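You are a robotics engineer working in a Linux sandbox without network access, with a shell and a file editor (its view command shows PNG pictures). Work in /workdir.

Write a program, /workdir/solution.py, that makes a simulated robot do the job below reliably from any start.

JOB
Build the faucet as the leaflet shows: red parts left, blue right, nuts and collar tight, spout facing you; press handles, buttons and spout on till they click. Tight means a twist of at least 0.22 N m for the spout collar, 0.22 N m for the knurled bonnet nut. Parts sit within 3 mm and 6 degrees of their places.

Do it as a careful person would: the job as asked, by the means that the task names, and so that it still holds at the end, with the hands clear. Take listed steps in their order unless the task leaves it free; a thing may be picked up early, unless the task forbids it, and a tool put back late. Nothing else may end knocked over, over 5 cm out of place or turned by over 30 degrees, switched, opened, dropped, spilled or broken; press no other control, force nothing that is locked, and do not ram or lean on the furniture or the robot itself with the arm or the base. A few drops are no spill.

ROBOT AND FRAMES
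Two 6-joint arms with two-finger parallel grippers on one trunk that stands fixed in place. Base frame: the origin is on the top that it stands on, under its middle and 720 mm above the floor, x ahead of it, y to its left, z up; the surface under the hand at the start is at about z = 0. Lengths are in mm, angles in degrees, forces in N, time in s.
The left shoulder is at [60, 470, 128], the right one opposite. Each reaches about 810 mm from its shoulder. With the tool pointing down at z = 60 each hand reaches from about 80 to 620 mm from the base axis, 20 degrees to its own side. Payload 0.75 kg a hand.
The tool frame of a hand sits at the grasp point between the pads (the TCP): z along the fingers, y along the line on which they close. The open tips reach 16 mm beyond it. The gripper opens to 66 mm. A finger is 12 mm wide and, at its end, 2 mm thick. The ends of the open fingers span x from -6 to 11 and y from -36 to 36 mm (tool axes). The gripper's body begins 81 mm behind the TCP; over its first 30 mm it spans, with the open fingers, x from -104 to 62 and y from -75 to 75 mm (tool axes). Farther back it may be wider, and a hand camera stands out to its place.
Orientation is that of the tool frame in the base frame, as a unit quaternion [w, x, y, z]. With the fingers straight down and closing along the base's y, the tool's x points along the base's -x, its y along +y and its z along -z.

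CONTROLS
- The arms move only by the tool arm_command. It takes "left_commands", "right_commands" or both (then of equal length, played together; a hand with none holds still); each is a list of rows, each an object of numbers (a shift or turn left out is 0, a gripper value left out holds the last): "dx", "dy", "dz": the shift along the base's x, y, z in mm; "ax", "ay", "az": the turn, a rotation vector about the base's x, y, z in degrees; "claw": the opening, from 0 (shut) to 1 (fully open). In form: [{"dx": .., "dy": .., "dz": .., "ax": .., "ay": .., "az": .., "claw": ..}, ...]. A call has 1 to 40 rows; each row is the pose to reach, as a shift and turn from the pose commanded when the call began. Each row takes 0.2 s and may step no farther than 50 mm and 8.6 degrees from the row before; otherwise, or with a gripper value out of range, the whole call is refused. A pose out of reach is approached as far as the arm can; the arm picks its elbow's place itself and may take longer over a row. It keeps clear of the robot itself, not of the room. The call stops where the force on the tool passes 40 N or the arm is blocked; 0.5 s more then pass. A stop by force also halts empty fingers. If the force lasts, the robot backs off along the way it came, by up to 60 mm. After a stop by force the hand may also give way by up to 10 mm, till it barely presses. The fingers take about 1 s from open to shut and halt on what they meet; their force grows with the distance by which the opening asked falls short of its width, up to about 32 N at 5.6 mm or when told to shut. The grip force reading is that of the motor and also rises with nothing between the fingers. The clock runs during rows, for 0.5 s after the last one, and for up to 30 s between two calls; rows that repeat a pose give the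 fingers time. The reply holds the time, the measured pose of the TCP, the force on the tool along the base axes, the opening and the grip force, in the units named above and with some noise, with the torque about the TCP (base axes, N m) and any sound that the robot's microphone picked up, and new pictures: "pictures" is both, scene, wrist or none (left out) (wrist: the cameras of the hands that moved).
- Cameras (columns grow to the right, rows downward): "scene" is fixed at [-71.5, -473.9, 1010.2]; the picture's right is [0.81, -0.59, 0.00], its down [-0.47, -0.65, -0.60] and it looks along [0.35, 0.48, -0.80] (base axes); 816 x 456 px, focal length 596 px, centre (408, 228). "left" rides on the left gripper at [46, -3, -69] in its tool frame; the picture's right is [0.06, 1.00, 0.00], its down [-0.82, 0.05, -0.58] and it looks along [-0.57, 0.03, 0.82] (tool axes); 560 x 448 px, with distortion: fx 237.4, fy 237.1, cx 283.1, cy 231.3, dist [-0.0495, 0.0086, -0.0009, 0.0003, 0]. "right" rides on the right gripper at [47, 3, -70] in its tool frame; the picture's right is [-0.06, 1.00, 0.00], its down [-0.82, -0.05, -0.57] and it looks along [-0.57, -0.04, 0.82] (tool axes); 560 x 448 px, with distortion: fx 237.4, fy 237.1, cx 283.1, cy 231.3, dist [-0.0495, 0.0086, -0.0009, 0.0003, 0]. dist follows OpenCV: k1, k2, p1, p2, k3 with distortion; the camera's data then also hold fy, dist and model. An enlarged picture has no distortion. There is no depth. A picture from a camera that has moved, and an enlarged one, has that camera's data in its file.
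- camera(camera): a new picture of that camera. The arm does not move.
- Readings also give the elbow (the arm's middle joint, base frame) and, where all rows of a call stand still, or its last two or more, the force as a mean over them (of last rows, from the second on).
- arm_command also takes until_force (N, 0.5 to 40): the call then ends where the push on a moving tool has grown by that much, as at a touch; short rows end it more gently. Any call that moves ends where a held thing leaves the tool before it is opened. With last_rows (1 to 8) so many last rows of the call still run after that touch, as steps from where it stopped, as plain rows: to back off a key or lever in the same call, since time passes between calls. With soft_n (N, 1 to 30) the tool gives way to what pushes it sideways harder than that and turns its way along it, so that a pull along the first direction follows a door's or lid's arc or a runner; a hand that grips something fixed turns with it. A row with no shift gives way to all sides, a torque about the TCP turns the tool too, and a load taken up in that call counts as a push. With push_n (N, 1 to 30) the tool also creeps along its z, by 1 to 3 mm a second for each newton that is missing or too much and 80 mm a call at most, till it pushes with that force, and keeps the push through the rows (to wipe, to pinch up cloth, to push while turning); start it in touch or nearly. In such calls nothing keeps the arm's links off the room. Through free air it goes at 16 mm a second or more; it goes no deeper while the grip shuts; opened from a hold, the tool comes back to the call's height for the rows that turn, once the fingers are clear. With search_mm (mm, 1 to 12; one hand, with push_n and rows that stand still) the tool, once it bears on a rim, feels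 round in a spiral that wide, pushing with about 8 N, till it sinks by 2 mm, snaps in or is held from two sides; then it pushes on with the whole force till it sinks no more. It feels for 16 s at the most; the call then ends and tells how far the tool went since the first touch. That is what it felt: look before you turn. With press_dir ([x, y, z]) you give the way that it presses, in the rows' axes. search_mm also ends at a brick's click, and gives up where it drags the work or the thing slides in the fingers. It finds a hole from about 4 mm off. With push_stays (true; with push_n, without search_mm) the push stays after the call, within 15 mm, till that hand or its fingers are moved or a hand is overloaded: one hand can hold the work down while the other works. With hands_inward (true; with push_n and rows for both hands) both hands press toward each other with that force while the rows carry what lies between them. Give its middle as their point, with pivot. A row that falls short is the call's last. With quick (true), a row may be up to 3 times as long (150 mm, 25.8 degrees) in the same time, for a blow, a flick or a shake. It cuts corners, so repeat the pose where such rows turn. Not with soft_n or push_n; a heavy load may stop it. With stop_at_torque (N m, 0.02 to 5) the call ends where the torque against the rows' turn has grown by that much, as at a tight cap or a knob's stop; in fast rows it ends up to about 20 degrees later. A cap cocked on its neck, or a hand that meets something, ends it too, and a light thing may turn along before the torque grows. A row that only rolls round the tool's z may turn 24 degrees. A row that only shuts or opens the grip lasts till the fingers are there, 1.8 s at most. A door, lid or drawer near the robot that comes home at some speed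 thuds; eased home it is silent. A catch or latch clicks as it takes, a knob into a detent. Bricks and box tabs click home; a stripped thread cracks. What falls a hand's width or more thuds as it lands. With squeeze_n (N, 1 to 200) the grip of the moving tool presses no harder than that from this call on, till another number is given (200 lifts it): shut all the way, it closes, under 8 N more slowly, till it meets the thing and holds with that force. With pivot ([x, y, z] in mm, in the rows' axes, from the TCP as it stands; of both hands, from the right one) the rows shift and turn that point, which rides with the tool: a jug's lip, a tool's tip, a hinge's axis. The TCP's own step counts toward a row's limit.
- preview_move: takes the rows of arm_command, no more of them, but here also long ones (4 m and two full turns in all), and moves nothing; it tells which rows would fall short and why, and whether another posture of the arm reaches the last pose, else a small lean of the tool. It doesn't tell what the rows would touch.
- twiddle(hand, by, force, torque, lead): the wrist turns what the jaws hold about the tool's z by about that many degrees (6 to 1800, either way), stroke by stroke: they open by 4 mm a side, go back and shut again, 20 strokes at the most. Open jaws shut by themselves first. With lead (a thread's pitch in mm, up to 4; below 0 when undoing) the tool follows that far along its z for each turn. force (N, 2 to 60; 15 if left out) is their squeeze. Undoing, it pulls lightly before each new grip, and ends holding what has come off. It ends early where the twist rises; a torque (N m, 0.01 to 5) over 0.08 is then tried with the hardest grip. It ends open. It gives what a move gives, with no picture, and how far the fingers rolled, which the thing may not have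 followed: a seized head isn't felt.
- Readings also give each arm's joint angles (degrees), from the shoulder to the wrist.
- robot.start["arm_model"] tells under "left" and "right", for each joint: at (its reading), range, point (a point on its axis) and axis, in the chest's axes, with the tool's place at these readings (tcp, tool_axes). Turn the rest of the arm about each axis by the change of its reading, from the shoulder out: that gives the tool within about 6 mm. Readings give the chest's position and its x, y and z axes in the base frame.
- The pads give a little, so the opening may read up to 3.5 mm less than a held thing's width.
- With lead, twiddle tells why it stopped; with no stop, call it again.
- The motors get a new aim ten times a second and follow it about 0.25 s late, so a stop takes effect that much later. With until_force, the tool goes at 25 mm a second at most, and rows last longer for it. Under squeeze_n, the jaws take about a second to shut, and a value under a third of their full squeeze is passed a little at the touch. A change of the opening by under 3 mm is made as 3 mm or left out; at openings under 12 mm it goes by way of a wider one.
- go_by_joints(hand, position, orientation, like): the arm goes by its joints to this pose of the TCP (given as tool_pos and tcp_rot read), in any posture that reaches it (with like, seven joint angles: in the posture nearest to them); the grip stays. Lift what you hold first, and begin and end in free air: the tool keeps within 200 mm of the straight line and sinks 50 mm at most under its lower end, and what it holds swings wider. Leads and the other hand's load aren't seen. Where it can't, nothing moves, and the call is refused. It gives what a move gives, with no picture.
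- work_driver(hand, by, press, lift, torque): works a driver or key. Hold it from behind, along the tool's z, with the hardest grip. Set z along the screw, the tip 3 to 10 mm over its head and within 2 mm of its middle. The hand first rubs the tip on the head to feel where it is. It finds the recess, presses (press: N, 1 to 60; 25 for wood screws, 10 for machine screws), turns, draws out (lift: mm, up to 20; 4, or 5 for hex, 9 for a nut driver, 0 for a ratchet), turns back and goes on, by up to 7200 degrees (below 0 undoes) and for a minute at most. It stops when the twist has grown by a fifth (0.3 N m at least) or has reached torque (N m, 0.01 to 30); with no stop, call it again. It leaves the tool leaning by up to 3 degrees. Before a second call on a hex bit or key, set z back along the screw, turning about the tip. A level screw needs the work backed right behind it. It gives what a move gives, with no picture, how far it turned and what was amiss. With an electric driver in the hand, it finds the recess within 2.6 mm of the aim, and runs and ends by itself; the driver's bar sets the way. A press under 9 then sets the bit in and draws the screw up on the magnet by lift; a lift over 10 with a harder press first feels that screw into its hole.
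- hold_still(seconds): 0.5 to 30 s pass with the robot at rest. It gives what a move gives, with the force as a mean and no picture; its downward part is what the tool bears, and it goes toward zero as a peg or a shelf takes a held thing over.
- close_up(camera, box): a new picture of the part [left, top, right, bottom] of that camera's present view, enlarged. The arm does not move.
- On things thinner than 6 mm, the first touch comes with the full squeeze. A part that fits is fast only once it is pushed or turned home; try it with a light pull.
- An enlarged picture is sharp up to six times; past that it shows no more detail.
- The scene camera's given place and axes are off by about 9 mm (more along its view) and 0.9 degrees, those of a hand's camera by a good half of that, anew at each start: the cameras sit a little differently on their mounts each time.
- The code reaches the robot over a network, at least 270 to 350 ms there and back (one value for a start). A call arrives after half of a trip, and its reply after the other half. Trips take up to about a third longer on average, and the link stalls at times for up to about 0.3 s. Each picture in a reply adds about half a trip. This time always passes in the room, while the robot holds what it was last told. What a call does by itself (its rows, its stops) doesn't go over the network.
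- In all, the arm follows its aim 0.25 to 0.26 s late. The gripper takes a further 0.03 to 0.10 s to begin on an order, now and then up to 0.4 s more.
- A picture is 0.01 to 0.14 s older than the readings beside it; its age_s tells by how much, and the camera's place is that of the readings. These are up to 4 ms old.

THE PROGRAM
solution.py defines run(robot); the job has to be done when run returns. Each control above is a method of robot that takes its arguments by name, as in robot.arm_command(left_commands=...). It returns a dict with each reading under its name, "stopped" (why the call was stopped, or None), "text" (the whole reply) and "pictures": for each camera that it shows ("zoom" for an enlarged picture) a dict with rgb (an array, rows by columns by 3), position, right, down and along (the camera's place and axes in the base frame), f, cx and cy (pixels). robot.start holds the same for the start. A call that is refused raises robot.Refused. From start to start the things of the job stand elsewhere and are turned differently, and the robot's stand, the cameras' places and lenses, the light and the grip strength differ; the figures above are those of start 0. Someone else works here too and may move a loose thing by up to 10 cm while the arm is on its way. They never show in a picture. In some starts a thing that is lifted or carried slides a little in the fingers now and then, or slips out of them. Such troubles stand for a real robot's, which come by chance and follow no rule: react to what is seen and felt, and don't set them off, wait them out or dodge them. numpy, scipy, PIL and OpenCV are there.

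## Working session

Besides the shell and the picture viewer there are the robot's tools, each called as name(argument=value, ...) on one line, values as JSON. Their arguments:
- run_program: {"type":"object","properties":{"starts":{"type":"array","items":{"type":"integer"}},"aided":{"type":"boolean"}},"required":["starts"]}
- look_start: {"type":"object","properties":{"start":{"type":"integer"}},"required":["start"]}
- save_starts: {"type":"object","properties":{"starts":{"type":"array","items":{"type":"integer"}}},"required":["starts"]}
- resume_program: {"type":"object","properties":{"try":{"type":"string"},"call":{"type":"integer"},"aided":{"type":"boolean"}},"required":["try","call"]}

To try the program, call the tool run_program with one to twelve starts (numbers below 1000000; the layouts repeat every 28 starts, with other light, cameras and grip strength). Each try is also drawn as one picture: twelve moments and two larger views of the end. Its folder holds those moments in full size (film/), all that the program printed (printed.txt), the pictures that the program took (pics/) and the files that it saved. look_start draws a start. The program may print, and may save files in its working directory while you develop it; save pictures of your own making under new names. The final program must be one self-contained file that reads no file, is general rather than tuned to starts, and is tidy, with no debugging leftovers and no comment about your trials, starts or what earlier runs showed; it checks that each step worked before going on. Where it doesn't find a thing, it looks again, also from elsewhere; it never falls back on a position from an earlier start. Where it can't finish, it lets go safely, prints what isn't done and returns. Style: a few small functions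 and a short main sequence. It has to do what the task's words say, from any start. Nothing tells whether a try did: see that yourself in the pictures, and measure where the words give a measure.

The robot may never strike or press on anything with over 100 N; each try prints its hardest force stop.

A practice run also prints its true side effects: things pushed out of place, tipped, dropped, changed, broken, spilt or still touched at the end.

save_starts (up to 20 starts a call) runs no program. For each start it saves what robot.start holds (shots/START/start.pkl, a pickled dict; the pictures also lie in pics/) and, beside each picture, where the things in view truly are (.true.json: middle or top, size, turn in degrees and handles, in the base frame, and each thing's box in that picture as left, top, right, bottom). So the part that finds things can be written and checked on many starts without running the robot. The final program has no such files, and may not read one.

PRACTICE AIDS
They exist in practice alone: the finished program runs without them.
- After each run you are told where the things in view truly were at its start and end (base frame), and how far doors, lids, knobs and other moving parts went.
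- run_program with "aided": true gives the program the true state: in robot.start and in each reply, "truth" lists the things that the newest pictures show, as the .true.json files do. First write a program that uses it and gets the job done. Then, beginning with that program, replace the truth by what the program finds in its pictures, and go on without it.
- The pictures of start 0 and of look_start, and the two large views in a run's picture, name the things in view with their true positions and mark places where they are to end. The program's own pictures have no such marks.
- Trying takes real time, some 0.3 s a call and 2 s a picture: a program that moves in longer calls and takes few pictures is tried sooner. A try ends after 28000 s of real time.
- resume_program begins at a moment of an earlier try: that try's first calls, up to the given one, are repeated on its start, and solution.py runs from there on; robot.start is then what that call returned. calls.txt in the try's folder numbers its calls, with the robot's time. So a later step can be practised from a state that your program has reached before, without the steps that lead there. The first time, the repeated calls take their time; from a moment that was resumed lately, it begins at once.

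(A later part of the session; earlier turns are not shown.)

```bash
cd /workdir; cat dev/src/a_geo.py dev/src/b_view.py dev/src/c_parts.py
```

```text
"""Builds the two-handle faucet of the leaflet with both arms. Lengths are in mm, angles in degrees.

Each arm calibrates itself on pictures of the base slab. The hand cameras then find the parts, and
every part is measured before it is gripped, again in the fingers, and once more where it was put.
"""
import contextlib
import functools
import itertools
from dataclasses import dataclass

import cv2
import numpy as np
from scipy.ndimage import gaussian_filter1d
from scipy.optimize import least_squares
from scipy.spatial import cKDTree
from scipy.spatial.transform import Rotation


class Trouble(Exception):
    """A step did not work."""


class Lost(Trouble):
    """A thing is not where it was thought to be."""

    def __init__(self, thing, what):
        super().__init__(f'the {thing.kind.name} {what}')
        self.thing = thing


# ---------------------------------------------------------------- poses (4 x 4)

inv, norm = np.linalg.inv, np.linalg.norm


def pose(place=(0, 0, 0), turn=(0, 0, 0)):
    result = np.eye(4)
    result[:3, :3] = cv2.Rodrigues(np.radians(np.array(turn, float)))[0]
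    result[:3, 3] = place
    return result


def about(axis, angle):
    return pose(turn=np.eye(3)['xyz'.index(axis)] * angle)


def raised(frame, height):
    return pose((0, 0, height)) @ frame


def swivelled(frame, angle):
    """A pose turned about the upright through its origin."""
    return moved(frame, np.array([0, 0, 0, 0, 0, angle]))


def carry(frame, points):
    return np.asarray(points, float) @ frame[:3, :3].T + frame[:3, 3]


def difference(goal, start):
    """The shift and the rotation vector, in base axes, that lead from one pose to another."""
    turn = Rotation.from_matrix(goal[:3, :3] @ start[:3, :3].T).as_rotvec(degrees=True)
    return np.r_[goal[:3, 3] - start[:3, 3], turn]


def moved(frame, step):
    result = pose(turn=step[3:]) @ frame
    result[:3, 3] = frame[:3, 3] + step[:3]
    return result


def strides(goal, start, shift, turn):
    """How many steps of at most a shift and a turn lie between two poses."""
    step = difference(goal, start)
    return int(max(norm(step[:3]) / shift, norm(step[3:]) / turn)) + 1


def heading(vector):
    return np.degrees(np.arctan2(vector[1], vector[0]))


def tilt(frame):
    return np.degrees(np.arccos(np.clip(frame[2, 2], -1, 1)))


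def wrap(angle, period=360):
    return (angle + period / 2) % period - period / 2


def grid(*axes):
    return np.stack(np.meshgrid(*axes, indexing='ij'), -1).reshape(-1, len(axes))


def box(low, high, step=8):
    """Points on the faces of a box."""
    points = grid(*(np.linspace(a, b, int((b - a) / step) + 2) for a, b in zip(low, high)))
    return points[((points == low) | (points == high)).any(1)]


def circle(radius, height, count=24):
    angle = np.arange(count) * 2 * np.pi / count
    return np.c_[radius * np.cos(angle), radius * np.sin(angle), np.full(count, height)]


def tube(radius, foot, top):
    """Points on a closed cylinder."""
    levels = [(radius, z) for z in np.linspace(foot, top, int((top - foot) / 8) + 2)]
    levels += [(r, top) for r in np.arange(2, radius, 8)]
    return np.vstack([circle(r, z, int(r * 0.8) + 4) for r, z in levels])


# ---------------------------------------------------------------- pictures and edge models

# A tint weighs red, green and blue so that a clear edge makes a step of about one, higher inside.
# Polished parts mirror what is round them, so any change of colour counts as their edge.
ANY = np.zeros(3)
LIGHT = np.array([1, 1, 1]) / 120
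YELLOW = np.array([1, 1, 0]) / 80
COOL = np.array([-1, 0, 1]) / 20
CHROME = np.array([0, 0, 1]) / 35
RED = np.array([1, -0.8, -0.2]) / 35
BLUE = np.array([-1, 0, 1]) / 45
UP = np.array([0, 0, 1.0])


def edges(points, tangents, tint, facing=UP):
    """Rows of point, tangent (inside on its left), tint and the side from which it can be seen."""
    return np.hstack([np.broadcast_to(a, np.shape(points)) for a in (points, tangents, tint, facing)])


def line(start, end, tint, count, facing=UP):
    start, end = np.array(start, float), np.array(end, float)
    points = start + np.outer(np.arange(count) + 0.5, end - start) / count
    return edges(points, (end - start) / norm(end - start), tint, facing)


def ring(radius, height, tint, x=0, y=0, count=36):
    points = circle(radius, height, count)
    return edges(points + (x, y, 0), np.cross(UP, points) / radius, tint)


def frame_of(x, y, half_x, half_y, tint, step, height=0):
    """The four sides of a level rectangle."""
    corners = np.array([(1, -1), (1, 1), (-1, 1), (-1, -1), (1, -1)]) * (half_x, half_y) + (x, y)
    return np.vstack([line((*a, height), (*b, height), tint, int(norm(b - a) / step))
                      for a, b in zip(corners, corners[1:])])


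def unit(vectors):
    return vectors / (norm(vectors, axis=-1, keepdims=True) + 1e-9)


class Lathe:
    """The edge model of a turned part, from the corners (radius, height) of its section, counterclockwise."""

    def __init__(self, *corners, grooves=(), upto=np.inf):
        self.corners, self.grooves, self.upto = np.array(corners, float), grooves, upto
        self.solid = np.zeros((320, 120), np.uint8)
        cv2.fillPoly(self.solid, [np.round(self.corners * 4).astype(np.int32) + (0, 2)], 1)
        self.solid = cv2.erode(self.solid, np.ones((3, 3)))

    def __call__(self, eye):
        sides = np.roll(self.corners, -1, 0) - self.corners
        normals = unit(sides[:, ::-1] * (1, -1))
        rows = [ring(radius, height, ANY) for radius, height in self.grooves]
        for (radius, height), side, before, after in zip(self.corners, sides, np.roll(normals, 1, 0), normals):
            rim = ring(radius + 1e-3, height, ANY, count=int(14 + 2 * radius))
            sight = np.c_[unit(rim[:, :2]) @ eye[:2] - radius, eye[2] - rim[:, 2]]
            first, second = sight @ before > 0, sight @ after > 0
            rows.append(rim[(radius > 0) & ((first != second) | first & (before @ after < 0.8))])
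            reach = radius - after[1] * (eye[2] - height) / max(after[0], 1e-6)
            for sign in (1, -1) if after[0] > 0 and abs(reach) < 0.9 * norm(eye[:2]) and norm(side) > 2 else ():
                turn = about('z', heading(eye) + sign * np.degrees(np.arccos(reach / norm(eye[:2]))))
                ends = carry(turn, [(radius, 0, height), (radius + side[0], 0, height + side[1])])
                rows.append(line(*ends, ANY, int(norm(side) / 2.5) + 1))
        rows = np.vstack(rows) * (np.arange(12) < 9)
        return rows[~self.hides(rows[:, :3], eye) & (rows[:, 2] < self.upto)]

    def hides(self, points, eye):
        probes = points[:, None] + unit(eye - points)[:, None] * np.arange(1, 70, 1.5)[:, None]
        cells = np.stack([norm(probes[..., :2], axis=2), probes[..., 2]], -1) * 4 + (0, 2)
        return sample(self.solid, cells).any(1)


def pipe(axis, radius, eye):
    """The outline of a bent tube from points along its middle."""
    tangents = unit(np.gradient(axis, axis=0))
    across = unit(np.cross(tangents, eye - axis))
    return np.vstack([edges(axis + side * across, tangents, ANY, 0) for side in (radius, -radius)])


def placed(model, frame):
    """An edge model moved to a pose."""
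    def rows_from(eye):
        rows = model(carry(inv(frame), eye))
        turn = frame[:3, :3].T
        return np.hstack([carry(frame, rows[:, :3]), rows[:, 3:6] @ turn, rows[:, 6:9], rows[:, 9:] @ turn])
    return rows_from


class View:
    """A picture without distortion, with the pose of its camera and what the fingers leave free."""

    def __init__(self, picture, eye):
        self.eye = eye
        self.focus = np.array([picture['f'], picture.get('fy', picture['f'])])
        self.centre = np.array([picture['cx'], picture['cy']]) - 0.5
        rgb = np.ascontiguousarray(picture['rgb'])
        if 'dist' in picture:
            matrix = np.r_[np.c_[np.diag(self.focus), self.centre], [[0, 0, 1]]]
            rgb = cv2.undistort(rgb, matrix, np.array(picture['dist'], float))
        self.rgb = rgb.astype(np.float32)
        self.free = np.ones(rgb.shape[:2], np.uint8)
        self.grain = min(np.sqrt(picture['f'] / 237), 2)

    def project(self, points):
        local = (points - self.eye[:3, 3]) @ self.eye[:3, :3]
        return local[..., :2] / np.maximum(local[..., 2:], 3) * self.focus + self.centre

    def cast(self, pixels, height):
        rays = np.c_[(pixels - self.centre) / self.focus, np.ones(len(pixels))] @ self.eye[:3, :3].T
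        return self.eye[:3, 3] + rays * (height - self.eye[2, 3]) / np.minimum(rays[:, 2:], -0.05)

    def cover(self, points):
        cv2.fillPoly(self.free, [self.project(points).astype(np.int32)], 0)

    def shadow(self, clouds):
        """The pixels that some things take up."""
        mask, points = np.zeros_like(self.free), np.vstack(clouds)
        for pixel, depth in zip(self.project(points).astype(int).tolist(), carry(inv(self.eye), points)[:, 2]):
            if depth > 40:
                cv2.circle(mask, pixel, int(8 * self.focus[0] / depth) + 1, 1, -1)
        return mask > 0

    def trace(self, model, frame):
        """The edges of a model that face the camera, their pixels and their outward normals."""
        rows = model(carry(inv(frame), self.eye[:3, 3]))
        sight = carry(inv(frame), self.eye[:3, 3]) - rows[:, :3]
        rows = rows[(sight * rows[:, 9:]).sum(1) >= 0]
        pixels = self.project(carry(frame, rows[:, :3]))
        along = self.project(carry(frame, rows[:, :3] + 0.1 * rows[:, 3:6])) - pixels
        normals = along[:, ::-1] * (-1, 1) / (norm(along, axis=1, keepdims=True) + 1e-9)
        return rows, pixels, normals


def sample(image, pixels):
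    pixels = np.clip(pixels, -9, 9999).astype(np.float32)
    return cv2.remap(image, pixels[..., 0], pixels[..., 1], cv2.INTER_LINEAR)


def contrast(steps, tints):
    """How well some steps of colour suit the tints of their edges."""
    return (steps * tints).sum(-1) + ~tints.any(-1) * norm(steps, axis=-1) / 45


def seek(view, model, frame, spread, rounds=5, count=1500):
    """The pose near frame, within a spread along and about its own axes, with the best contrast."""
    random = np.random.default_rng(0)
    mean, cover = np.zeros(6), np.diag(np.square(spread) + 1e-6)
    for _ in range(rounds):
        rows, pixels, normals = view.trace(model, frame @ pose(mean[:3], mean[3:]))
        steps = random.multivariate_normal(mean, cover, count)
        turns = Rotation.from_rotvec(steps[:, 3:], degrees=True).as_matrix()
        spots = view.project(carry(frame, rows[:, :3] @ turns.transpose(0, 2, 1) + steps[:, None, :3]))
        gap = np.clip(np.median(spots.std(0)) / 5, 1.5, 5 * view.grain)
        rgb = cv2.GaussianBlur(view.rgb, (0, 0), gap / 2)
        inner, outer = spots - gap * normals, spots + gap * normals
        values = contrast(sample(rgb, inner) - sample(rgb, outer), rows[:, 6:9])
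        seen = sample(view.free, inner) * sample(view.free, outer)
        order = np.argsort(-(np.clip(values, -1, 1) * seen).sum(1))
        best = steps[order[:count // 100]]
        mean, cover = best[:3].mean(0), 0.5 * np.cov(best.T) + 0.12 * cover
    return frame @ pose(best[0, :3], best[0, 3:])


def find_edges(view, rows, pixels, normals, reach):
    """How far along its normal each edge lies in the picture, whether it is clear, and in view."""
    offsets = np.arange(-reach - 3, reach + 3.1, 0.5)
    spots = pixels[:, None] + normals[:, None] * offsets[:, None] * view.grain
    values = sum(sample(view.rgb, spots + normals[:, None, ::-1] * (-aside, aside) * view.grain) for aside in (-1, 0, 1))
    slope = contrast(-gaussian_filter1d(values / 3, 2, axis=1, order=1), rows[:, None, 6:9])
    free = sample(view.free, spots).astype(np.float32)
    free = cv2.erode(free, np.ones((1, 9), np.uint8))
    peak = 6 + np.argmax((slope * free * (1 - 0.5 * (offsets / reach) ** 2))[:, 6:-6], 1)
    left, top, right = (slope[np.arange(len(peak)), peak + i] for i in (-1, 0, 1))
    fraction = np.clip((left - right) / np.minimum(left - 2 * top + right, -1e-9) / 2, -1, 1)
    seen = free[:, len(offsets) // 2] > 0
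    return offsets[peak] + fraction / 2, seen & (top > 0.04) & (top >= np.maximum(left, right)), seen


class Fit:
    """A model's pose fitted to the edges in a view, starting within a spread of a guess."""

    def __init__(self, view, model, guess, spread, reaches=(10, 6, 4, 3, 2)):
        prior, step = np.diag(1 / np.square(spread)), np.zeros(6)
        self.pose, self.share, self.count, self.weight = guess, 0, 0, prior
        for reach in reaches:
            rows, pixels, normals = view.trace(model, self.pose)
            offsets, clear, seen = find_edges(view, rows, pixels, normals, reach)
            if clear.sum() < 8:
                self.share = self.count = 0
                return
            nudged = [self.pose @ pose(d[:3], d[3:]) for d in np.eye(6) * 0.01]
            slopes = np.array([((view.project(carry(f, rows[:, :3])) - pixels) * normals).sum(1)
                               for f in nudged]).T * 100 / view.grain
            change = np.zeros(6)
            for scale in np.array([1, 0.5, 0.3, 0.25, 0.25]) * reach:
                trust = clear / (1 + ((offsets - slopes @ change) / scale) ** 2) / 1.5
                self.weight = slopes.T * trust @ slopes
                change = np.linalg.solve(self.weight + prior, slopes.T * trust @ offsets - prior @ step)
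            step += change
            self.pose = self.pose @ pose(change[:3], change[3:])
        self.count = (clear & (abs(offsets - slopes @ change) < 1)).sum()
        self.share = self.count / max(seen.sum(), len(rows) / 3)

    @property
    def score(self):
        return self.count * self.share


def locate(view, model, guess, spread, rounds=5):
    """The best of some fits within a spread of a guess."""
    found = seek(view, model, guess, spread, rounds)
    starts = (guess, (3, 2, 2)), (found, (4, 3, 2)), (found, (10, 6, 4, 3, 2))
    return max((Fit(view, model, start, np.add(spread, 0.01), reaches) for start, reaches in starts),
               key=lambda fit: fit.score)


# ---------------------------------------------------------------- the things

SLAB_HEIGHT, SIDE = 50, 100
SLAB_EDGES = np.vstack([
    frame_of(-46, SIDE, 8.35, 20.35, RED, 3), frame_of(-46, -SIDE, 8.35, 20.35, BLUE, 3),
    ring(10.8, 27, -YELLOW, y=SIDE), ring(8.85, 40, -YELLOW), ring(10.8, 27, -YELLOW, y=-SIDE)])
LABELS = np.vstack([box((-55, y - 21, -1), (-37, y + 21, 0)) for y in (-SIDE, SIDE)])
SLAB_RIM = frame_of(0, 0, 59.5, 169.2, COOL, 9)
SLAB_RIM[:, 9:] = np.cross(UP, SLAB_RIM[:, 3:6])
SLAB_CLOUD = np.vstack([box((-60, -170, -30), (60, 170, 0), 5), tube(15, 0, 40)]
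                       + [box((-80, y - 20, -SLAB_HEIGHT), (80, y + 20, -29), 5) for y in (-140, 140)]
                       + [tube(15, 0, 27) + (0, y, 0) for y in (-SIDE, SIDE)])


def slab_edges(eye):
    return np.vstack([SLAB_EDGES, SLAB_RIM])


def plate_edges(eye):
    """The plate's x axis points to its square end."""
    round_end = ring(27.4, 12, CHROME, x=-107, count=72)[20:53]
    corners = ring(11.4, 12, CHROME, x=123, y=16, count=40)[1:10], ring(11.4, 12, CHROME, x=123, y=-16, count=40)[31:]
    sides = [line((-105 * s, -27.4 * s, 12), (105 * s, -27.4 * s, 12), CHROME, 24) for s in (1, -1)]
    holes = [ring(15.7, 12, -CHROME, x=x, count=24) for x in (-SIDE, 0, SIDE)]
    return np.vstack([round_end, *corners, *sides, *holes, line((134.4, -15, 12), (134.4, 15, 12), CHROME, 6)])


COLLAR_EDGES = Lathe((14.7, 0), (20.5, 0), (20.5, 28), (14.7, 28))
NUT_EDGES = Lathe((14.5, 0), (18.6, 0), (18.4, 19), (8.9, 19), (8.9, 14.6), (14.5, 14.6))
DOME_EDGES = Lathe((19, 0), (24.8, 0), (24.4, 20), (23.5, 24.5), (21.3, 28.5), (17.7, 31), (12, 32), (9.2, 32),
                   (9.2, 27.5), (15, 25), (19, 18))
CARTRIDGE_EDGES = Lathe((0, 0), (9.2, 0), (10.2, 1), (10.2, 25.8), (8.45, 25.8), (8.45, 39.4), (5.85, 39.4),
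                        (5.85, 64.5), (4.75, 66), (0, 66), grooves=((10.2, 5), (10.2, 19)))
BUTTON_EDGES = Lathe((0, 0), (6, 0), (6, 7.4), (10.55, 7.4), (10.55, 15.8), (7, 17.5), (0, 18.5))
HUB_EDGES = Lathe((0, 0), (12.6, 0), (12, 34), (6.5, 34), (6.5, 26), (0, 26))


def handle_edges(eye):
    rows = np.vstack([pipe(carry(about('z', angle), grid(x, [0], [26])), radius, eye) for angle in (0, 90, 180, 270)
                      for x, radius in (((14, 16, 18, 20), 4.2), ((23.5, 25, 26.5), 5.9))])
    return np.vstack([HUB_EDGES(eye), rows[~HUB_EDGES.hides(rows[:, :3], eye)]])


def spout_axis(step):
    """The middle line of the spout, from the top of its sleeve to its outlet, which lies toward x."""
    arc, riser = np.arange(0, np.pi + 0.15, step / 55), np.arange(78, 154, step)
    x, z = np.r_[0 * riser, 55 - 55 * np.cos(arc)], np.r_[riser, 154.5 + 55 * np.sin(arc)]
    return np.c_[x, 0 * x, z]


SLEEVE_EDGES = Lathe((0, 29.5), (13.8, 29.5), (13.8, 69.5), (9, 79), (0, 79), upto=74)
OUTLET_EDGES = placed(Lathe((0, 0), (10.5, 0), (10.5, 16.5), (8.9, 16.5), (8.9, 30), (0, 30), upto=17), pose((110, 0, 126)))


def spout_edges(eye):
    rows, middle = np.vstack([SLEEVE_EDGES(eye), OUTLET_EDGES(eye), pipe(spout_axis(4), 8.9, eye)]), spout_axis(4) - eye
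    sights = rows[:, :3] - eye
    along = unit(sights) @ middle.T
    behind = (norm(middle, axis=1) ** 2 - along ** 2 < 8 ** 2) & (along < norm(sights, axis=1, keepdims=True) - 10)
    return rows[~behind.any(1)]


def block_edges(eye):
    holes = [ring(radius, 22, -LIGHT, x, y, 12) for x, radius in ((-86, 10.5), (-23, 6)) for y in (-27.5, 27.5)]
    return np.vstack([frame_of(-55.5, 0, 54, 49.5, LIGHT, 8, 22), frame_of(82, 0, 26, 49.5, LIGHT, 8, 39), *holes])


def leaflet_edges(eye):
    corners = (134, 210, 265), (0, 210, 0), (0, -210, 0), (134, -210, 265)
    return np.vstack([line(a, b, COOL, 30, (-1, 0, 0.5)) for a, b in zip(corners, corners[1:])])


@dataclass(eq=False)
class Kind:
    name: str
    colour: str
    mark: float             # height at which that shows
    cloud: np.ndarray
    edges: object
    grip: tuple = ()        # height for the middle of the pads, and the opening that is read there
    waist: tuple = ()       # the same for turning it over
    rests: tuple = (0,)     # leans of its axis at which it can rest
    offset: float = 3.5     # of its axis along the tool's x
    spins: tuple = (0,)     # turns of the hand about its axis that suit it
    period: int = 15        # the least turn about its axis that makes no difference
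    sunk: float = 0         # how deep it stands in its holder

    @property
    def height(self):
        return self.cloud[:, 2].max()

    @property
    def round(self):
        return self.period < 90

    def rest(self, frame):
        return min(self.rests, key=lambda lean: abs(lean - tilt(frame)))

    def middle(self, frame):
        """The point about which it turns on a level top."""
        return carry(frame, (0, 0, self.height / 2 * (self.rest(frame) > 0)))

    def resting(self, place, bearing=0, lean=0):
        """Its pose on a level top, with its middle over a place."""
        frame = about('z', bearing) @ about('y', lean) @ about('z', self.spins[0] * (lean > 0))
        return pose(place - np.r_[self.middle(frame)[:2], carry(frame, self.cloud)[:, 2].min()]) @ frame


def cartridge(colour):
    return Kind(f'{colour} cartridge', colour, 14, np.vstack([tube(10, 0, 39), tube(6, 39, 66)]), CARTRIDGE_EDGES,
                (52, 10.5), (19, 19.4), (0, 90))


def button(colour):
    return Kind(f'{colour} button', colour, 14, np.vstack([tube(6, 0, 7), tube(10.5, 7, 18.5)]), BUTTON_EDGES,
                (18.8, 19.3), (11, 19.3), (0, 90, 180))


PLATE = Kind('deck plate', 'grey', 12, box((-135, -28, 0), (135, 28, 12)), plate_edges, (11, 55.2), spins=(0, 180), period=360)
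COLLAR = Kind('collar', 'grey', 26, tube(21, 0, 28), COLLAR_EDGES, (16, 40.3), (14, 40.3), (0, 90), 0)
NUT = Kind('nut', 'brass', 14, tube(19, 0, 19), NUT_EDGES, (13, 36.3), (9.5, 36.3), (0, 90, 180), 0)
DOME = Kind('dome', 'grey', 27, tube(24.5, 0, 32), DOME_EDGES, (12, 48.1), (13, 48.1), (0, 90, 180))
HANDLE_CLOUD = np.vstack([tube(12.5, 0, 34), box((-29, -5, 21), (29, 5, 31)), box((-5, -29, 21), (5, 29, 31))])
HANDLE = Kind('handle', 'grey', 28, HANDLE_CLOUD, handle_edges, (30, 26.3), (26, 30), (0, 67, 180), 4, (45,), 90)
RED_CARTRIDGE, BLUE_CARTRIDGE = cartridge('red'), cartridge('blue')
RED_BUTTON, BLUE_BUTTON = button('red'), button('blue')
SPOUT_CLOUD = np.vstack([tube(8, 0, 29), tube(14, 29, 72), tube(10.5, 126, 143) + (110, 0, 0)]
                        + [spout_axis(7) + 9 * side for side in np.r_[np.eye(3), -np.eye(3)]])
SPOUT = Kind('spout', '', 0, SPOUT_CLOUD, spout_edges, (150, 17), period=360, sunk=29)
BLOCK_CLOUD = np.vstack([box((-110, -50, 0), (-2, 50, 22)), box((-2, -50, 0), (56, 50, 12)), box((56, -50, 0), (108, 50, 39))])
BLOCK = Kind('block', 'pale', 25, BLOCK_CLOUD, block_edges, period=360)
LEAFLET_CLOUD = np.array([(x + (134 - x) * z / 265, y, z) for x, y, z in grid((0, 193), range(-210, 211, 10), range(0, 271, 9))])
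LEAFLET = Kind('leaflet', '', 0, LEAFLET_CLOUD, leaflet_edges)
SOCKET = pose((83, 0, 10), (0, 0, -90)) @ about('y', 2)
KIT = (BLOCK, PLATE, RED_CARTRIDGE, BLUE_CARTRIDGE, RED_BUTTON, BLUE_BUTTON, NUT, NUT, COLLAR, DOME, DOME, HANDLE, HANDLE)


@dataclass(eq=False)
class Thing:
    kind: Kind
    pose: np.ndarray
    share: float = 1        # of its edges that were seen when it was found
    fitted: bool = False
    clicked: bool = False
    turned: float = 0       # how far it has been screwed on

    def cloud(self):
        return carry(self.pose, self.kind.cloud)


def fit_thing(view, kind, frame, spread, origin=np.eye(4)):
    """Fits a thing's pose. The spread is along and about the axes of origin, which is given in the thing's frame."""
    fit = locate(view, placed(kind.edges, inv(origin)), frame @ origin, spread)
    fit.pose = fit.pose @ inv(origin)
    return fit


def fit_resting(view, kind, frame, shift, rise=0.5):
    """Fits a thing that may have slid and turned on a level top."""
    lying = 0 < kind.rest(frame) < 180
    turn = shift * (3.5 if lying or kind is HANDLE else 0 if kind.round else 0.05 if kind is SPOUT else 0.4)
    return fit_thing(view, kind, frame, (shift, shift, rise, 0.3, 0.3, turn), inv(frame) @ pose(kind.middle(frame)))
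```

```bash
cd /workdir; cat dev/src/d_arm.py dev/src/e_world.py dev/src/f_calib.py
```

```text
# ---------------------------------------------------------------- the arms

DOWN = about('y', 180)
UPPER_ARM, FOREARM, WRIST = np.array([60.0, 0, 300]), 300, 200
LOWEST, HIGHEST = np.array([-170, -98, 35, -165, 8, -168]), np.array([170, 66, 172, 165, 121, 168])
FULL_OPENING, TIP, HARDEST = 66, 16, 200
FINGER_OUTLINE = np.array([(-2, -0.5, 17), (10, -0.5, 17), (10, 2, 17), (12.5, 14, -4), (15, 23, -21), (18, 37, -32),
                           (16, 42, -40), (9, 42, -48), (-8, 58, -61), (-28, 58, -66), (-28, 5, -66)])
FINGER = np.vstack([grid(np.linspace(-2 - 26 * t, 10 + 18 * t, 3 + int(4 * t)),
                         np.linspace(0, 3 + 30 * min(1.5 * t, 1), 2 + int(3 * t)), [TIP - 80 * t])
                    for t in np.linspace(0, 1, 11)])
HAND = np.vstack([box((-36, -76, -112), (32, 76, -80), 14), box((-105, -26, -142), (-30, 26, -98), 14),
                  box((40, -12, -95), (66, 12, -58), 12), box((-32, -32, -230), (32, 32, -112), 22)])
ELBOW = grid((-30, 80), (-35, 35), (240, 325))
# How far off the readings may be: joint zeros, droop under gravity, camera mount, shoulder place.
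ERROR_SPREAD = np.r_[1, 1, 1, 2.5, 2.5, 2.5, 0.01, 0.3, 0.3, 0.3, 0.3, 0.01, 6, 6, 6, 0.5, 0.5, 0.5, 1.5, 1.5, 1]


def forward(joints):
    """The tool's pose from the shoulder."""
    forearm = about('z', joints[0]) @ about('y', joints[1] + joints[2])
    tool = forearm @ about('z', joints[3]) @ about('y', joints[4]) @ about('z', joints[5])
    tool[:3, 3] = elbow(joints) + FOREARM * forearm[:3, 2] + WRIST * tool[:3, 2]
    return tool


def elbow(joints):
    return carry(about('z', joints[0]) @ about('y', joints[1]), UPPER_ARM)


def backward(tool):
    """The joint angles, elbow up, for a pose from the shoulder."""
    wrist = tool[:3, 3] - WRIST * tool[:3, 2]
    span, upper = norm(wrist), norm(UPPER_ARM)
    lean, up, down = np.degrees(np.arccos(np.clip(
        [wrist[2] / span, (upper ** 2 + span ** 2 - FOREARM ** 2) / (2 * upper * span),
         (FOREARM ** 2 + span ** 2 - upper ** 2) / (2 * FOREARM * span)], -1, 1)))
    shoulder = lean - up - heading(UPPER_ARM[::-2])
    rest = about('y', -lean - down) @ about('z', -heading(wrist)) @ tool
    return np.array([heading(wrist), shoulder, lean + down - shoulder, heading(rest[:2, 2]), tilt(rest),
                     heading(rest[2, :2] * (-1, 1))])


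def droop(joints):
    q = np.radians(joints)
    pitch = q[1] + q[2]
    return np.sin([0, q[1], pitch, q[3], pitch + q[4], 0])


def play(joints):
    """How far each joint trails its command by friction, which at the shoulder grows with the reach."""
    return np.array([0.08, 0.15 + norm(forward(joints)[:2, 3]) / 680, 0.42, 0.15, 0.15, 0.12])


def sag(joints):
    """How far each joint's command lies above where the arm's weight leaves it."""
    return np.array([0, -norm(forward(joints)[:2, 3]) / 430, -0.3, 0, -0.15, 0])


def finger_edges(opening):
    strokes = (((11.6, 13.5, -4), (10.7, 1.6, 9.3), 14), ((8.4, 0, TIP), (0.5, 0, TIP), 6),
               ((-2.55, 0.27, 13), (-17.5, 4.3, -30), 20))
    rows = []
    for (start, end, count), side in itertools.product(strokes, (1, -1)):
        ends = (np.array([start, end]) + (0, opening / 2, 0)) * (1, side, 1)
        rows.append(line(*ends[::side], -LIGHT, count, facing=0))
    return np.vstack(rows)


class Link:
    """The robot's controls, keeping the newest readings."""

    def __init__(self, robot):
        self.robot, self.readings = robot, robot.start

    def __call__(self, control, **arguments):
        try:
            reply = getattr(self.robot, control)(**arguments)
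        except self.robot.Refused as refusal:
            raise Trouble(f'{control} was refused: {refusal}') from None
        if 'left_tool_pos' in reply:
            self.readings = reply
        return reply


class Arm:
    """One arm with its camera. Poses are true ones, as far as the calibration in `error` knows."""

    def __init__(self, link, side):
        self.link, self.side, self.sign = link, side, 1 if side == 'left' else -1
        self.shoulder = np.add(link.readings['arm_model'][side]['point'][1], link.readings['chest position'])
        self.error = np.zeros(len(ERROR_SPREAD))
        self.sightings, self.tried = [], []
        self.slack = np.zeros(6)
        self.load = self.hold = self.grip = self.origin = self.free_level = None
        self.lens = {key: link.readings['pictures'][side][key] for key in ('f', 'cx', 'cy')}

    def reading(self, name):
        return np.array(self.link.readings[f'{self.side}_{name}'])

    def joints(self):
        """The joint angles as read, sharpened by the finer reading of the tool's place."""
        angles = np.delete(self.reading('joint angles'), 2)
        angles[[0, 3, 5]] *= -self.sign
        tool = forward(angles)
        tool[:3, 3] = self.reading('tool_pos') - self.shoulder
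        return angles + wrap(backward(tool) - angles)

    def tool(self, joints=None, error=None):
        joints = self.joints() if joints is None else joints
        error = self.error if error is None else error
        return pose(self.shoulder + error[18:]) @ forward(joints + error[:6] + error[6:12] * droop(joints))

    def mount(self, error=None):
        error = self.error if error is None else error
        usual = pose((47, -3 * self.sign, -70), (-1.05 * self.sign, -35.1, -3.35 * self.sign))
        return moved(usual @ about('z', 90), error[12:18])

    def joints_for(self, tool):
        joints = backward(pose(-self.shoulder - self.error[18:]) @ tool)
        return joints - self.error[:6] - self.error[6:12] * droop(joints)

    def reaches(self, tool):
        joints = self.joints_for(tool)
        return (joints > LOWEST).all() and (joints < HIGHEST).all()

    def load_pose(self):
        return self.tool() @ self.hold

    def opening(self):
        return float(self.reading('grip_width'))

    def feels(self, grip):
        """Whether the shut fingers have something between them that is as wide as the grip expects."""
        return abs(self.opening() - grip.width) < 4.5 and self.reading('grasp_force') > 8

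    def body(self, tool, opening):
        """Points on the fingers, the hand, the forearm and the elbow."""
        finger, joints = FINGER + (0, opening / 2, 0), self.joints_for(tool)
        upper = pose(self.shoulder) @ about('z', joints[0]) @ about('y', joints[1])
        forearm = np.linspace(carry(upper, UPPER_ARM), carry(tool, (0, 0, -WRIST)), 12)[2:] - (0, 0, 35)
        return np.vstack([carry(tool, np.vstack([finger, finger * (1, -1, 1), HAND])), forearm, carry(upper, ELBOW)])

    def send(self, steps, opening=None, **options):
        rows = [dict(zip(('dx', 'dy', 'dz', 'ax', 'ay', 'az'), map(float, step))) for step in steps]
        if opening is not None:
            for row in rows:
                row['claw'] = min(opening / FULL_OPENING, 1.0)
        reply = self.link('arm_command', **{f'{self.side}_commands': rows}, **options)
        if self.load and 'snap' in str(reply.get('heard')):
            self.load.clicked = True
        return reply

    def steer(self, stops, opening=None, **options):
        """Goes through joint angles, a row each, leading every joint by the play that its friction makes."""
        start, slack, lag = self.joints(), self.slack, play(stops[-1])
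        aims = [start + sag(start) + slack]
        for before, joints in zip([start, *stops], stops):
            way = np.sign(joints - before)
            slack = np.where(abs(joints - before) > 0.04, way * np.maximum(lag, way * slack), slack)
            aim = joints + sag(joints) + slack
            aims.extend(np.linspace(aims[-1], aim, strides(forward(aim), forward(aims[-1]), 47, 8.2) + 1)[1:])
        reply = self.send([difference(forward(aim), forward(aims[0])) for aim in aims[1:]], opening, **options)
        wound = np.clip(slack + stops[-1] - self.joints(), -lag - 0.6, lag + 0.6)
        idle = np.minimum(abs(self.joints() - start), abs(stops[-1] - start)) < 0.12
        self.slack = np.where(idle, wound, np.clip(slack, -lag, lag)) * (not reply['stopped'])
        return reply

    def roll(self, angle, rest=0, **options):
        """Turns the wrist alone, and rests for some rows."""
        angles = np.r_[np.linspace(0, angle, int(abs(angle) / 8) + 2)[1:], [angle] * rest]
        return self.steer(self.joints() + np.outer(angles, np.eye(6)[5]), **options)

    def slide(self, goal, pace=10, **options):
        """Goes straight to the goal."""
        start, end = forward(self.joints()), forward(self.joints_for(goal))
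        shares = np.linspace(0, 1, strides(end, start, pace, 5) + 1)[1:]
        return self.steer([backward(moved(start, share * difference(end, start))) for share in shares], **options)

    def follow(self, route, pace, opening=None):
        """Goes through a list of joint angles."""
        stops = [self.joints()]
        for goal in route:
            for count in itertools.count(1):
                leg = np.linspace(stops[-1], goal, count + 1)
                tools = [forward(joints) for joints in leg]
                if all(strides(b, a, pace, 6.2) == 1 for a, b in zip(tools, tools[1:])):
                    break
            stops.extend(leg[1:] if abs(goal - leg[0]).max() > 0.01 else [])
        for first in range(1, len(stops), 26):
            reply = self.steer(stops[first:first + 26], opening)
            if reply['stopped']:
                raise Trouble(f'the {self.side} arm was stopped: {reply["stopped"]}')

    def settle(self, start, goal, tolerance=1.3):
        """Comes to the goal from about the start in equal steps of every joint, so that none of them sticks."""
        joints = self.joints_for(goal)
        lead = self.joints_for(start) - joints
        lead[[0, 3, 5]] = np.where(lead[[0, 3, 5]] < -0.3, -1, 1) * (1.3, 2.0, 1.8)
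        for _ in range(3):
            for rest in (1, 0.5, 0):
                self.follow([joints + rest * lead], 20 if rest == 1 else 4)
            if norm((inv(goal) @ self.tool())[:2, 3]) < tolerance:
                break

    def set_opening(self, opening, **options):
        return self.send([np.zeros(6)], opening, **options)

    def view(self, picture, masked=True, joints=None):
        tool = self.tool(joints)
        view = View(picture, tool @ self.mount())
        for side in (1, -1) if masked else ():
            view.cover(carry(tool, (FINGER_OUTLINE + (0, self.opening() / 2, 0)) * (1, side, 1)))
        view.free[-20:] &= 'dist' not in picture
        return view

    def picture(self):
        return self.send([np.zeros(6)], pictures='wrist')['pictures'][self.side]

    def zoom(self, points, margin=14):
        """An enlarged view of the place where some points are."""
        local = carry(inv(self.tool() @ self.mount()), points)
        pixels = local[:, :2] / np.maximum(local[:, 2:], 3) * self.lens['f'] + (self.lens['cx'], self.lens['cy'])
        half = np.clip((np.ptp(pixels, axis=0) / 2 + margin).dot(np.diag([1, 1.25])).max(), 48, 270) * np.array([1, 0.8])
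        middle = np.clip((pixels.min(0) + pixels.max(0)) / 2, half, (560, 448) - half)
        part = [int(v) for v in np.r_[middle - half, middle + half]]
        return self.view(self.link('close_up', camera=self.side, box=part)['pictures']['zoom'])


# ---------------------------------------------------------------- the workplace and ways through it

POST = np.vstack([tube(62, 0, 50), tube(52, 50, 110)] + [tube(32, z, z + 40) - (0.25 * (z - 110), 0, 0) for z in range(110, 600, 40)])
ARM_BASE = np.vstack([tube(102, 0, 20), tube(58, 20, 80), tube(48, 80, 170)])
WALL = grid(np.arange(-100, 760, 12), [0], np.arange(0, 620, 12))
FENCE = grid([745], np.arange(-1000, 900, 12), np.arange(0, 620, 12))
UNKNOWN = grid(np.arange(120, 760, 12), np.arange(-800, 760, 12), [0])


class World:
    """The arms, the slab's pose and the things that have been found."""

    def __init__(self, robot):
        link = Link(robot)
        self.arms = [Arm(link, 'left'), Arm(link, 'right')]
        self.slab = None
        self.things, self.pictures = [], []
        self.wall = -585        # the table is known to be free this far to the right
        self.ceiling = 268      # the height of what may stand on it unseen
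        self.lost_at = None

    def missing(self, wanted=KIT):
        kinds = [thing.kind for thing in self.things]
        return [kind for kind in dict.fromkeys(wanted) if kinds.count(kind) < KIT.count(kind)]

    def add(self, thing):
        """Keeps a find, unless it is known already or surer ones make up the kit. The block comes with the spout."""
        twins = [twin for twin in self.things if twin.kind is thing.kind and not twin.fitted]
        if all(norm(twin.pose[:2, 3] - thing.pose[:2, 3]) > 45 for twin in twins):
            surplus = thing.kind not in self.missing()
            self.things += [thing] + [Thing(SPOUT, thing.pose @ SOCKET)] * (thing.kind is BLOCK and not surplus)
            if surplus:
                self.things.remove(thing if thing.kind is BLOCK else min(twins + [thing], key=lambda twin: twin.share))

    def forget(self, thing):
        if not thing.fitted:
            self.lost_at = thing.pose[:3, 3]
            self.things = [other for other in self.things if other is not thing and (thing.kind, other.kind) != (SPOUT, BLOCK)]

    def fixtures(self, slab=SLAB_CLOUD):
        clouds = [POST] + [ARM_BASE + arm.shoulder * (1, 1, 0) for arm in self.arms]
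        return clouds if self.slab is None else clouds + [carry(self.slab, slab)]

    def obstacles(self, without=()):
        clouds = [FENCE, WALL + (0, self.wall, 0), *self.fixtures()]
        clouds += [thing.cloud() for thing in self.things if thing not in without]
        return cKDTree(np.vstack(clouds + [UNKNOWN + (0, 0, self.ceiling)] * bool(self.ceiling)))


def clearance(obstacles, points, most=40):
    return min(obstacles.query(points, distance_upper_bound=most)[0].min(), most)


def overhead(arm, tool, height):
    """Joint angles that lift the tool to a height, drawn toward the shoulder as far as it has to be."""
    tool = raised(tool, max(height - tool[2, 3], 0))
    inward = (arm.shoulder - tool[:3, 3]) * (1, 1, 0)
    options = np.array([arm.joints_for(pose(share * inward) @ tool) for share in np.arange(0, 0.6, 0.02)])
    allowed = np.clip(options, LOWEST, HIGHEST)
    return allowed[np.argmin(norm(options - allowed, axis=1) + 0.1 * np.arange(len(options)))]


def fly(world, arm, goal, opening=None):
    """Takes the hand to a pose over the lowest way that is clear."""
    obstacles, start = world.obstacles([arm.load]), arm.tool()
    load = carry(arm.hold, arm.load.kind.cloud) if arm.load else np.zeros((0, 3))

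    def room(tool):
        points = np.vstack([arm.body(tool, max(arm.opening(), opening or 0)), carry(tool, load)])
        return min(clearance(obstacles, points), points[:, 2].min())

    ends, choices = np.array([room(start), room(goal)]), []
    for height in (0, 130, 180, 240, 300, 350, 400, 460)[int(norm(difference(goal, start)[:2]) > 60):]:
        route = [arm.joints(), overhead(arm, start, height), overhead(arm, goal, height), arm.joints_for(goal)]
        tools = [arm.tool(joints) for a, b in zip(route, route[1:])
                 for joints in np.linspace(a, b, int(abs(b - a).max() / 3) + 2)]
        away = np.array([[norm(tool[:3, 3] - end[:3, 3]) for end in (start, goal)] for tool in tools])
        needed = np.minimum((ends + away / 4).min(1), 30)
        choices.append((min(room(tool) - need for tool, need in zip(tools, needed)), route))
        if choices[-1][0] > -4:
            break
    arm.follow(max(choices, key=lambda choice: choice[0])[1][1:], 28 if arm.load else 32, opening)
    if norm(arm.tool()[:3, 3] - goal[:3, 3]) > 14:
        arm.slide(goal)


def park(world, arm):
    home = pose(arm.shoulder * (1, 1, 0) + (280, -20 * arm.sign, 350)) @ DOWN
    fly(world, arm, home)


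def travel(world, arm, goal, opening=None):
    for other in world.arms:
        if other is not arm and other.sign * other.tool()[1, 3] < 380:
            park(world, other)
    fly(world, arm, goal, opening)


def viewpoint(world, arm, target, distance, out=0, aside=0, roll=0):
    """A free pose from which the camera has the target above the fingers, near the leans asked for."""
    bearing, obstacles = about('z', heading(target - arm.shoulder)), world.obstacles()
    sight = arm.mount()[:3, 3], np.array([-0.17, 0, 0.985])
    changes = grid(np.arange(-20, 71, 10), (0, -15, 15), (0, -30, 30, -60, 60, -90, 90), (1, 1.2, 1.45, 1.75, 2.1, 2.5))
    for more, side, turn, scale in changes[np.argsort(abs(changes - (0, 0, 0, 1)) @ (1, 1, 0.3, 70))]:
        tool = bearing @ about('y', -out - more + 10) @ about('x', aside + side) @ DOWN @ about('z', roll + turn)
        tool[:3, 3] = target - carry(tool, sight[0] + sight[1] * distance * scale)
        if arm.reaches(tool) and tool[2, 3] > world.ceiling + 32:
            points = arm.body(tool, FULL_OPENING)
            if clearance(obstacles, points) > 28 and points[:, 2].min() > 30:
                return tool
    raise Trouble(f'no place to look from at {np.round(target)}')


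# ---------------------------------------------------------------- calibration

def note_sighting(arm, view, fit, joints, floor):
    """Keeps the pose in the camera of the slab, or of the fingers if no joint angles are given."""
    spread = inv(fit.weight + 1e-3 * np.eye(6)) + np.diag(np.square(floor))
    arm.sightings.append((joints, inv(view.eye) @ fit.pose, np.linalg.cholesky(inv(spread)).T))


def calibrate(world):
    """Fits both arms' errors and the slab's place to all sightings."""
    def misses(values):
        slab = pose((*values[:2], SLAB_HEIGHT), (0, 0, values[2]))
        result = [(values[:3] - (290, 0, 0)) / (50, 500, 5)]
        for arm, error in zip(world.arms, values[3:].reshape(2, -1)):
            result.append(error / ERROR_SPREAD)
            for joints, seen, weight in arm.sightings:
                found = arm.mount(error) @ seen
                if joints is not None:
                    found = inv(slab) @ arm.tool(joints, error) @ found
                result.append(weight @ difference(found, pose()))
        return np.concatenate(result)

    start = np.r_[(290, 0) if world.slab is None else world.slab[:2, 3], 0, world.arms[0].error, world.arms[1].error]
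    values = least_squares(misses, start, loss='soft_l1', f_scale=2, x_scale='jac', max_nfev=8).x
    world.slab = pose((*values[:2], SLAB_HEIGHT), (0, 0, values[2]))
    for arm, error in zip(world.arms, values[3:].reshape(2, -1)):
        arm.error = error


def sight_fingers(arm, picture):
    view, rows = arm.view(picture, masked=False), finger_edges(arm.opening())
    guess = seek(view, lambda eye: rows, arm.tool(), (6, 6, 8, 0, 0, 0))
    fit = Fit(view, lambda eye: rows, guess, (6, 6, 6, 0.4, 0.4, 0.4))
    if fit.share > 0.5:
        note_sighting(arm, view, fit, None, (0.5, 0.3, 0.5, 0.5, 0.5, 0.5))
        arm.error[12:15] = (inv(fit.pose) @ view.eye)[:3, 3] - arm.mount(0 * arm.error)[:3, 3]
    return fit.share > 0.5


def sight_slab(world, arm, picture):
    view = arm.view(picture)
    known = sum(joints is not None for joints, _, _ in arm.sightings)
    guess = world.slab if known else spot_slab(view)
    scale = 1 if known < 3 else 0.3
    guess = seek(view, slab_edges, guess, np.array([12, 12, 12, 3, 3, 2.5]) * scale, rounds=7)
    fit = Fit(view, slab_edges, guess, (20, 20, 20, 5, 5, 5))
    good = fit.share > 0.42 and fit.count > 70
    if good:
        note_sighting(arm, view, fit, arm.joints(), (0.2, 0.2, 0.2, 0.04, 0.04, 0.04))
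        calibrate(world)
    return good


def study_slab(world, arm, looks):
    """Takes sightings of the slab: each look is a place along it, a distance, two leans and a roll."""
    for along, distance, out, aside, roll in looks:
        target = np.array([290, 60 * arm.sign - 60 + along, SLAB_HEIGHT]) if world.slab is None \
            else carry(world.slab, (-10, along * arm.sign, 0))
        travel(world, arm, viewpoint(world, arm, target, distance, out, aside * arm.sign, roll * arm.sign))
        picture = arm.picture()
        if sum(joints is None for joints, _, _ in arm.sightings) < 2:
            sight_fingers(arm, picture)
        sight_slab(world, arm, picture)
        world.pictures.append((arm, arm.joints(), picture))


HIGH_LOOKS = ((0, 370, 10, 0, -45), (0, 370, 10, -15, 40), (30, 370, 20, 15, -110), (0, 370, 25, 0, 110))
LOW_LOOKS = ((50, 200, 10, 0, -40), (0, 220, 10, 20, 60), (0, 200, 20, -20, -130), (-50, 200, 10, 0, 10),
             (50, 220, -10, 0, 130))
```

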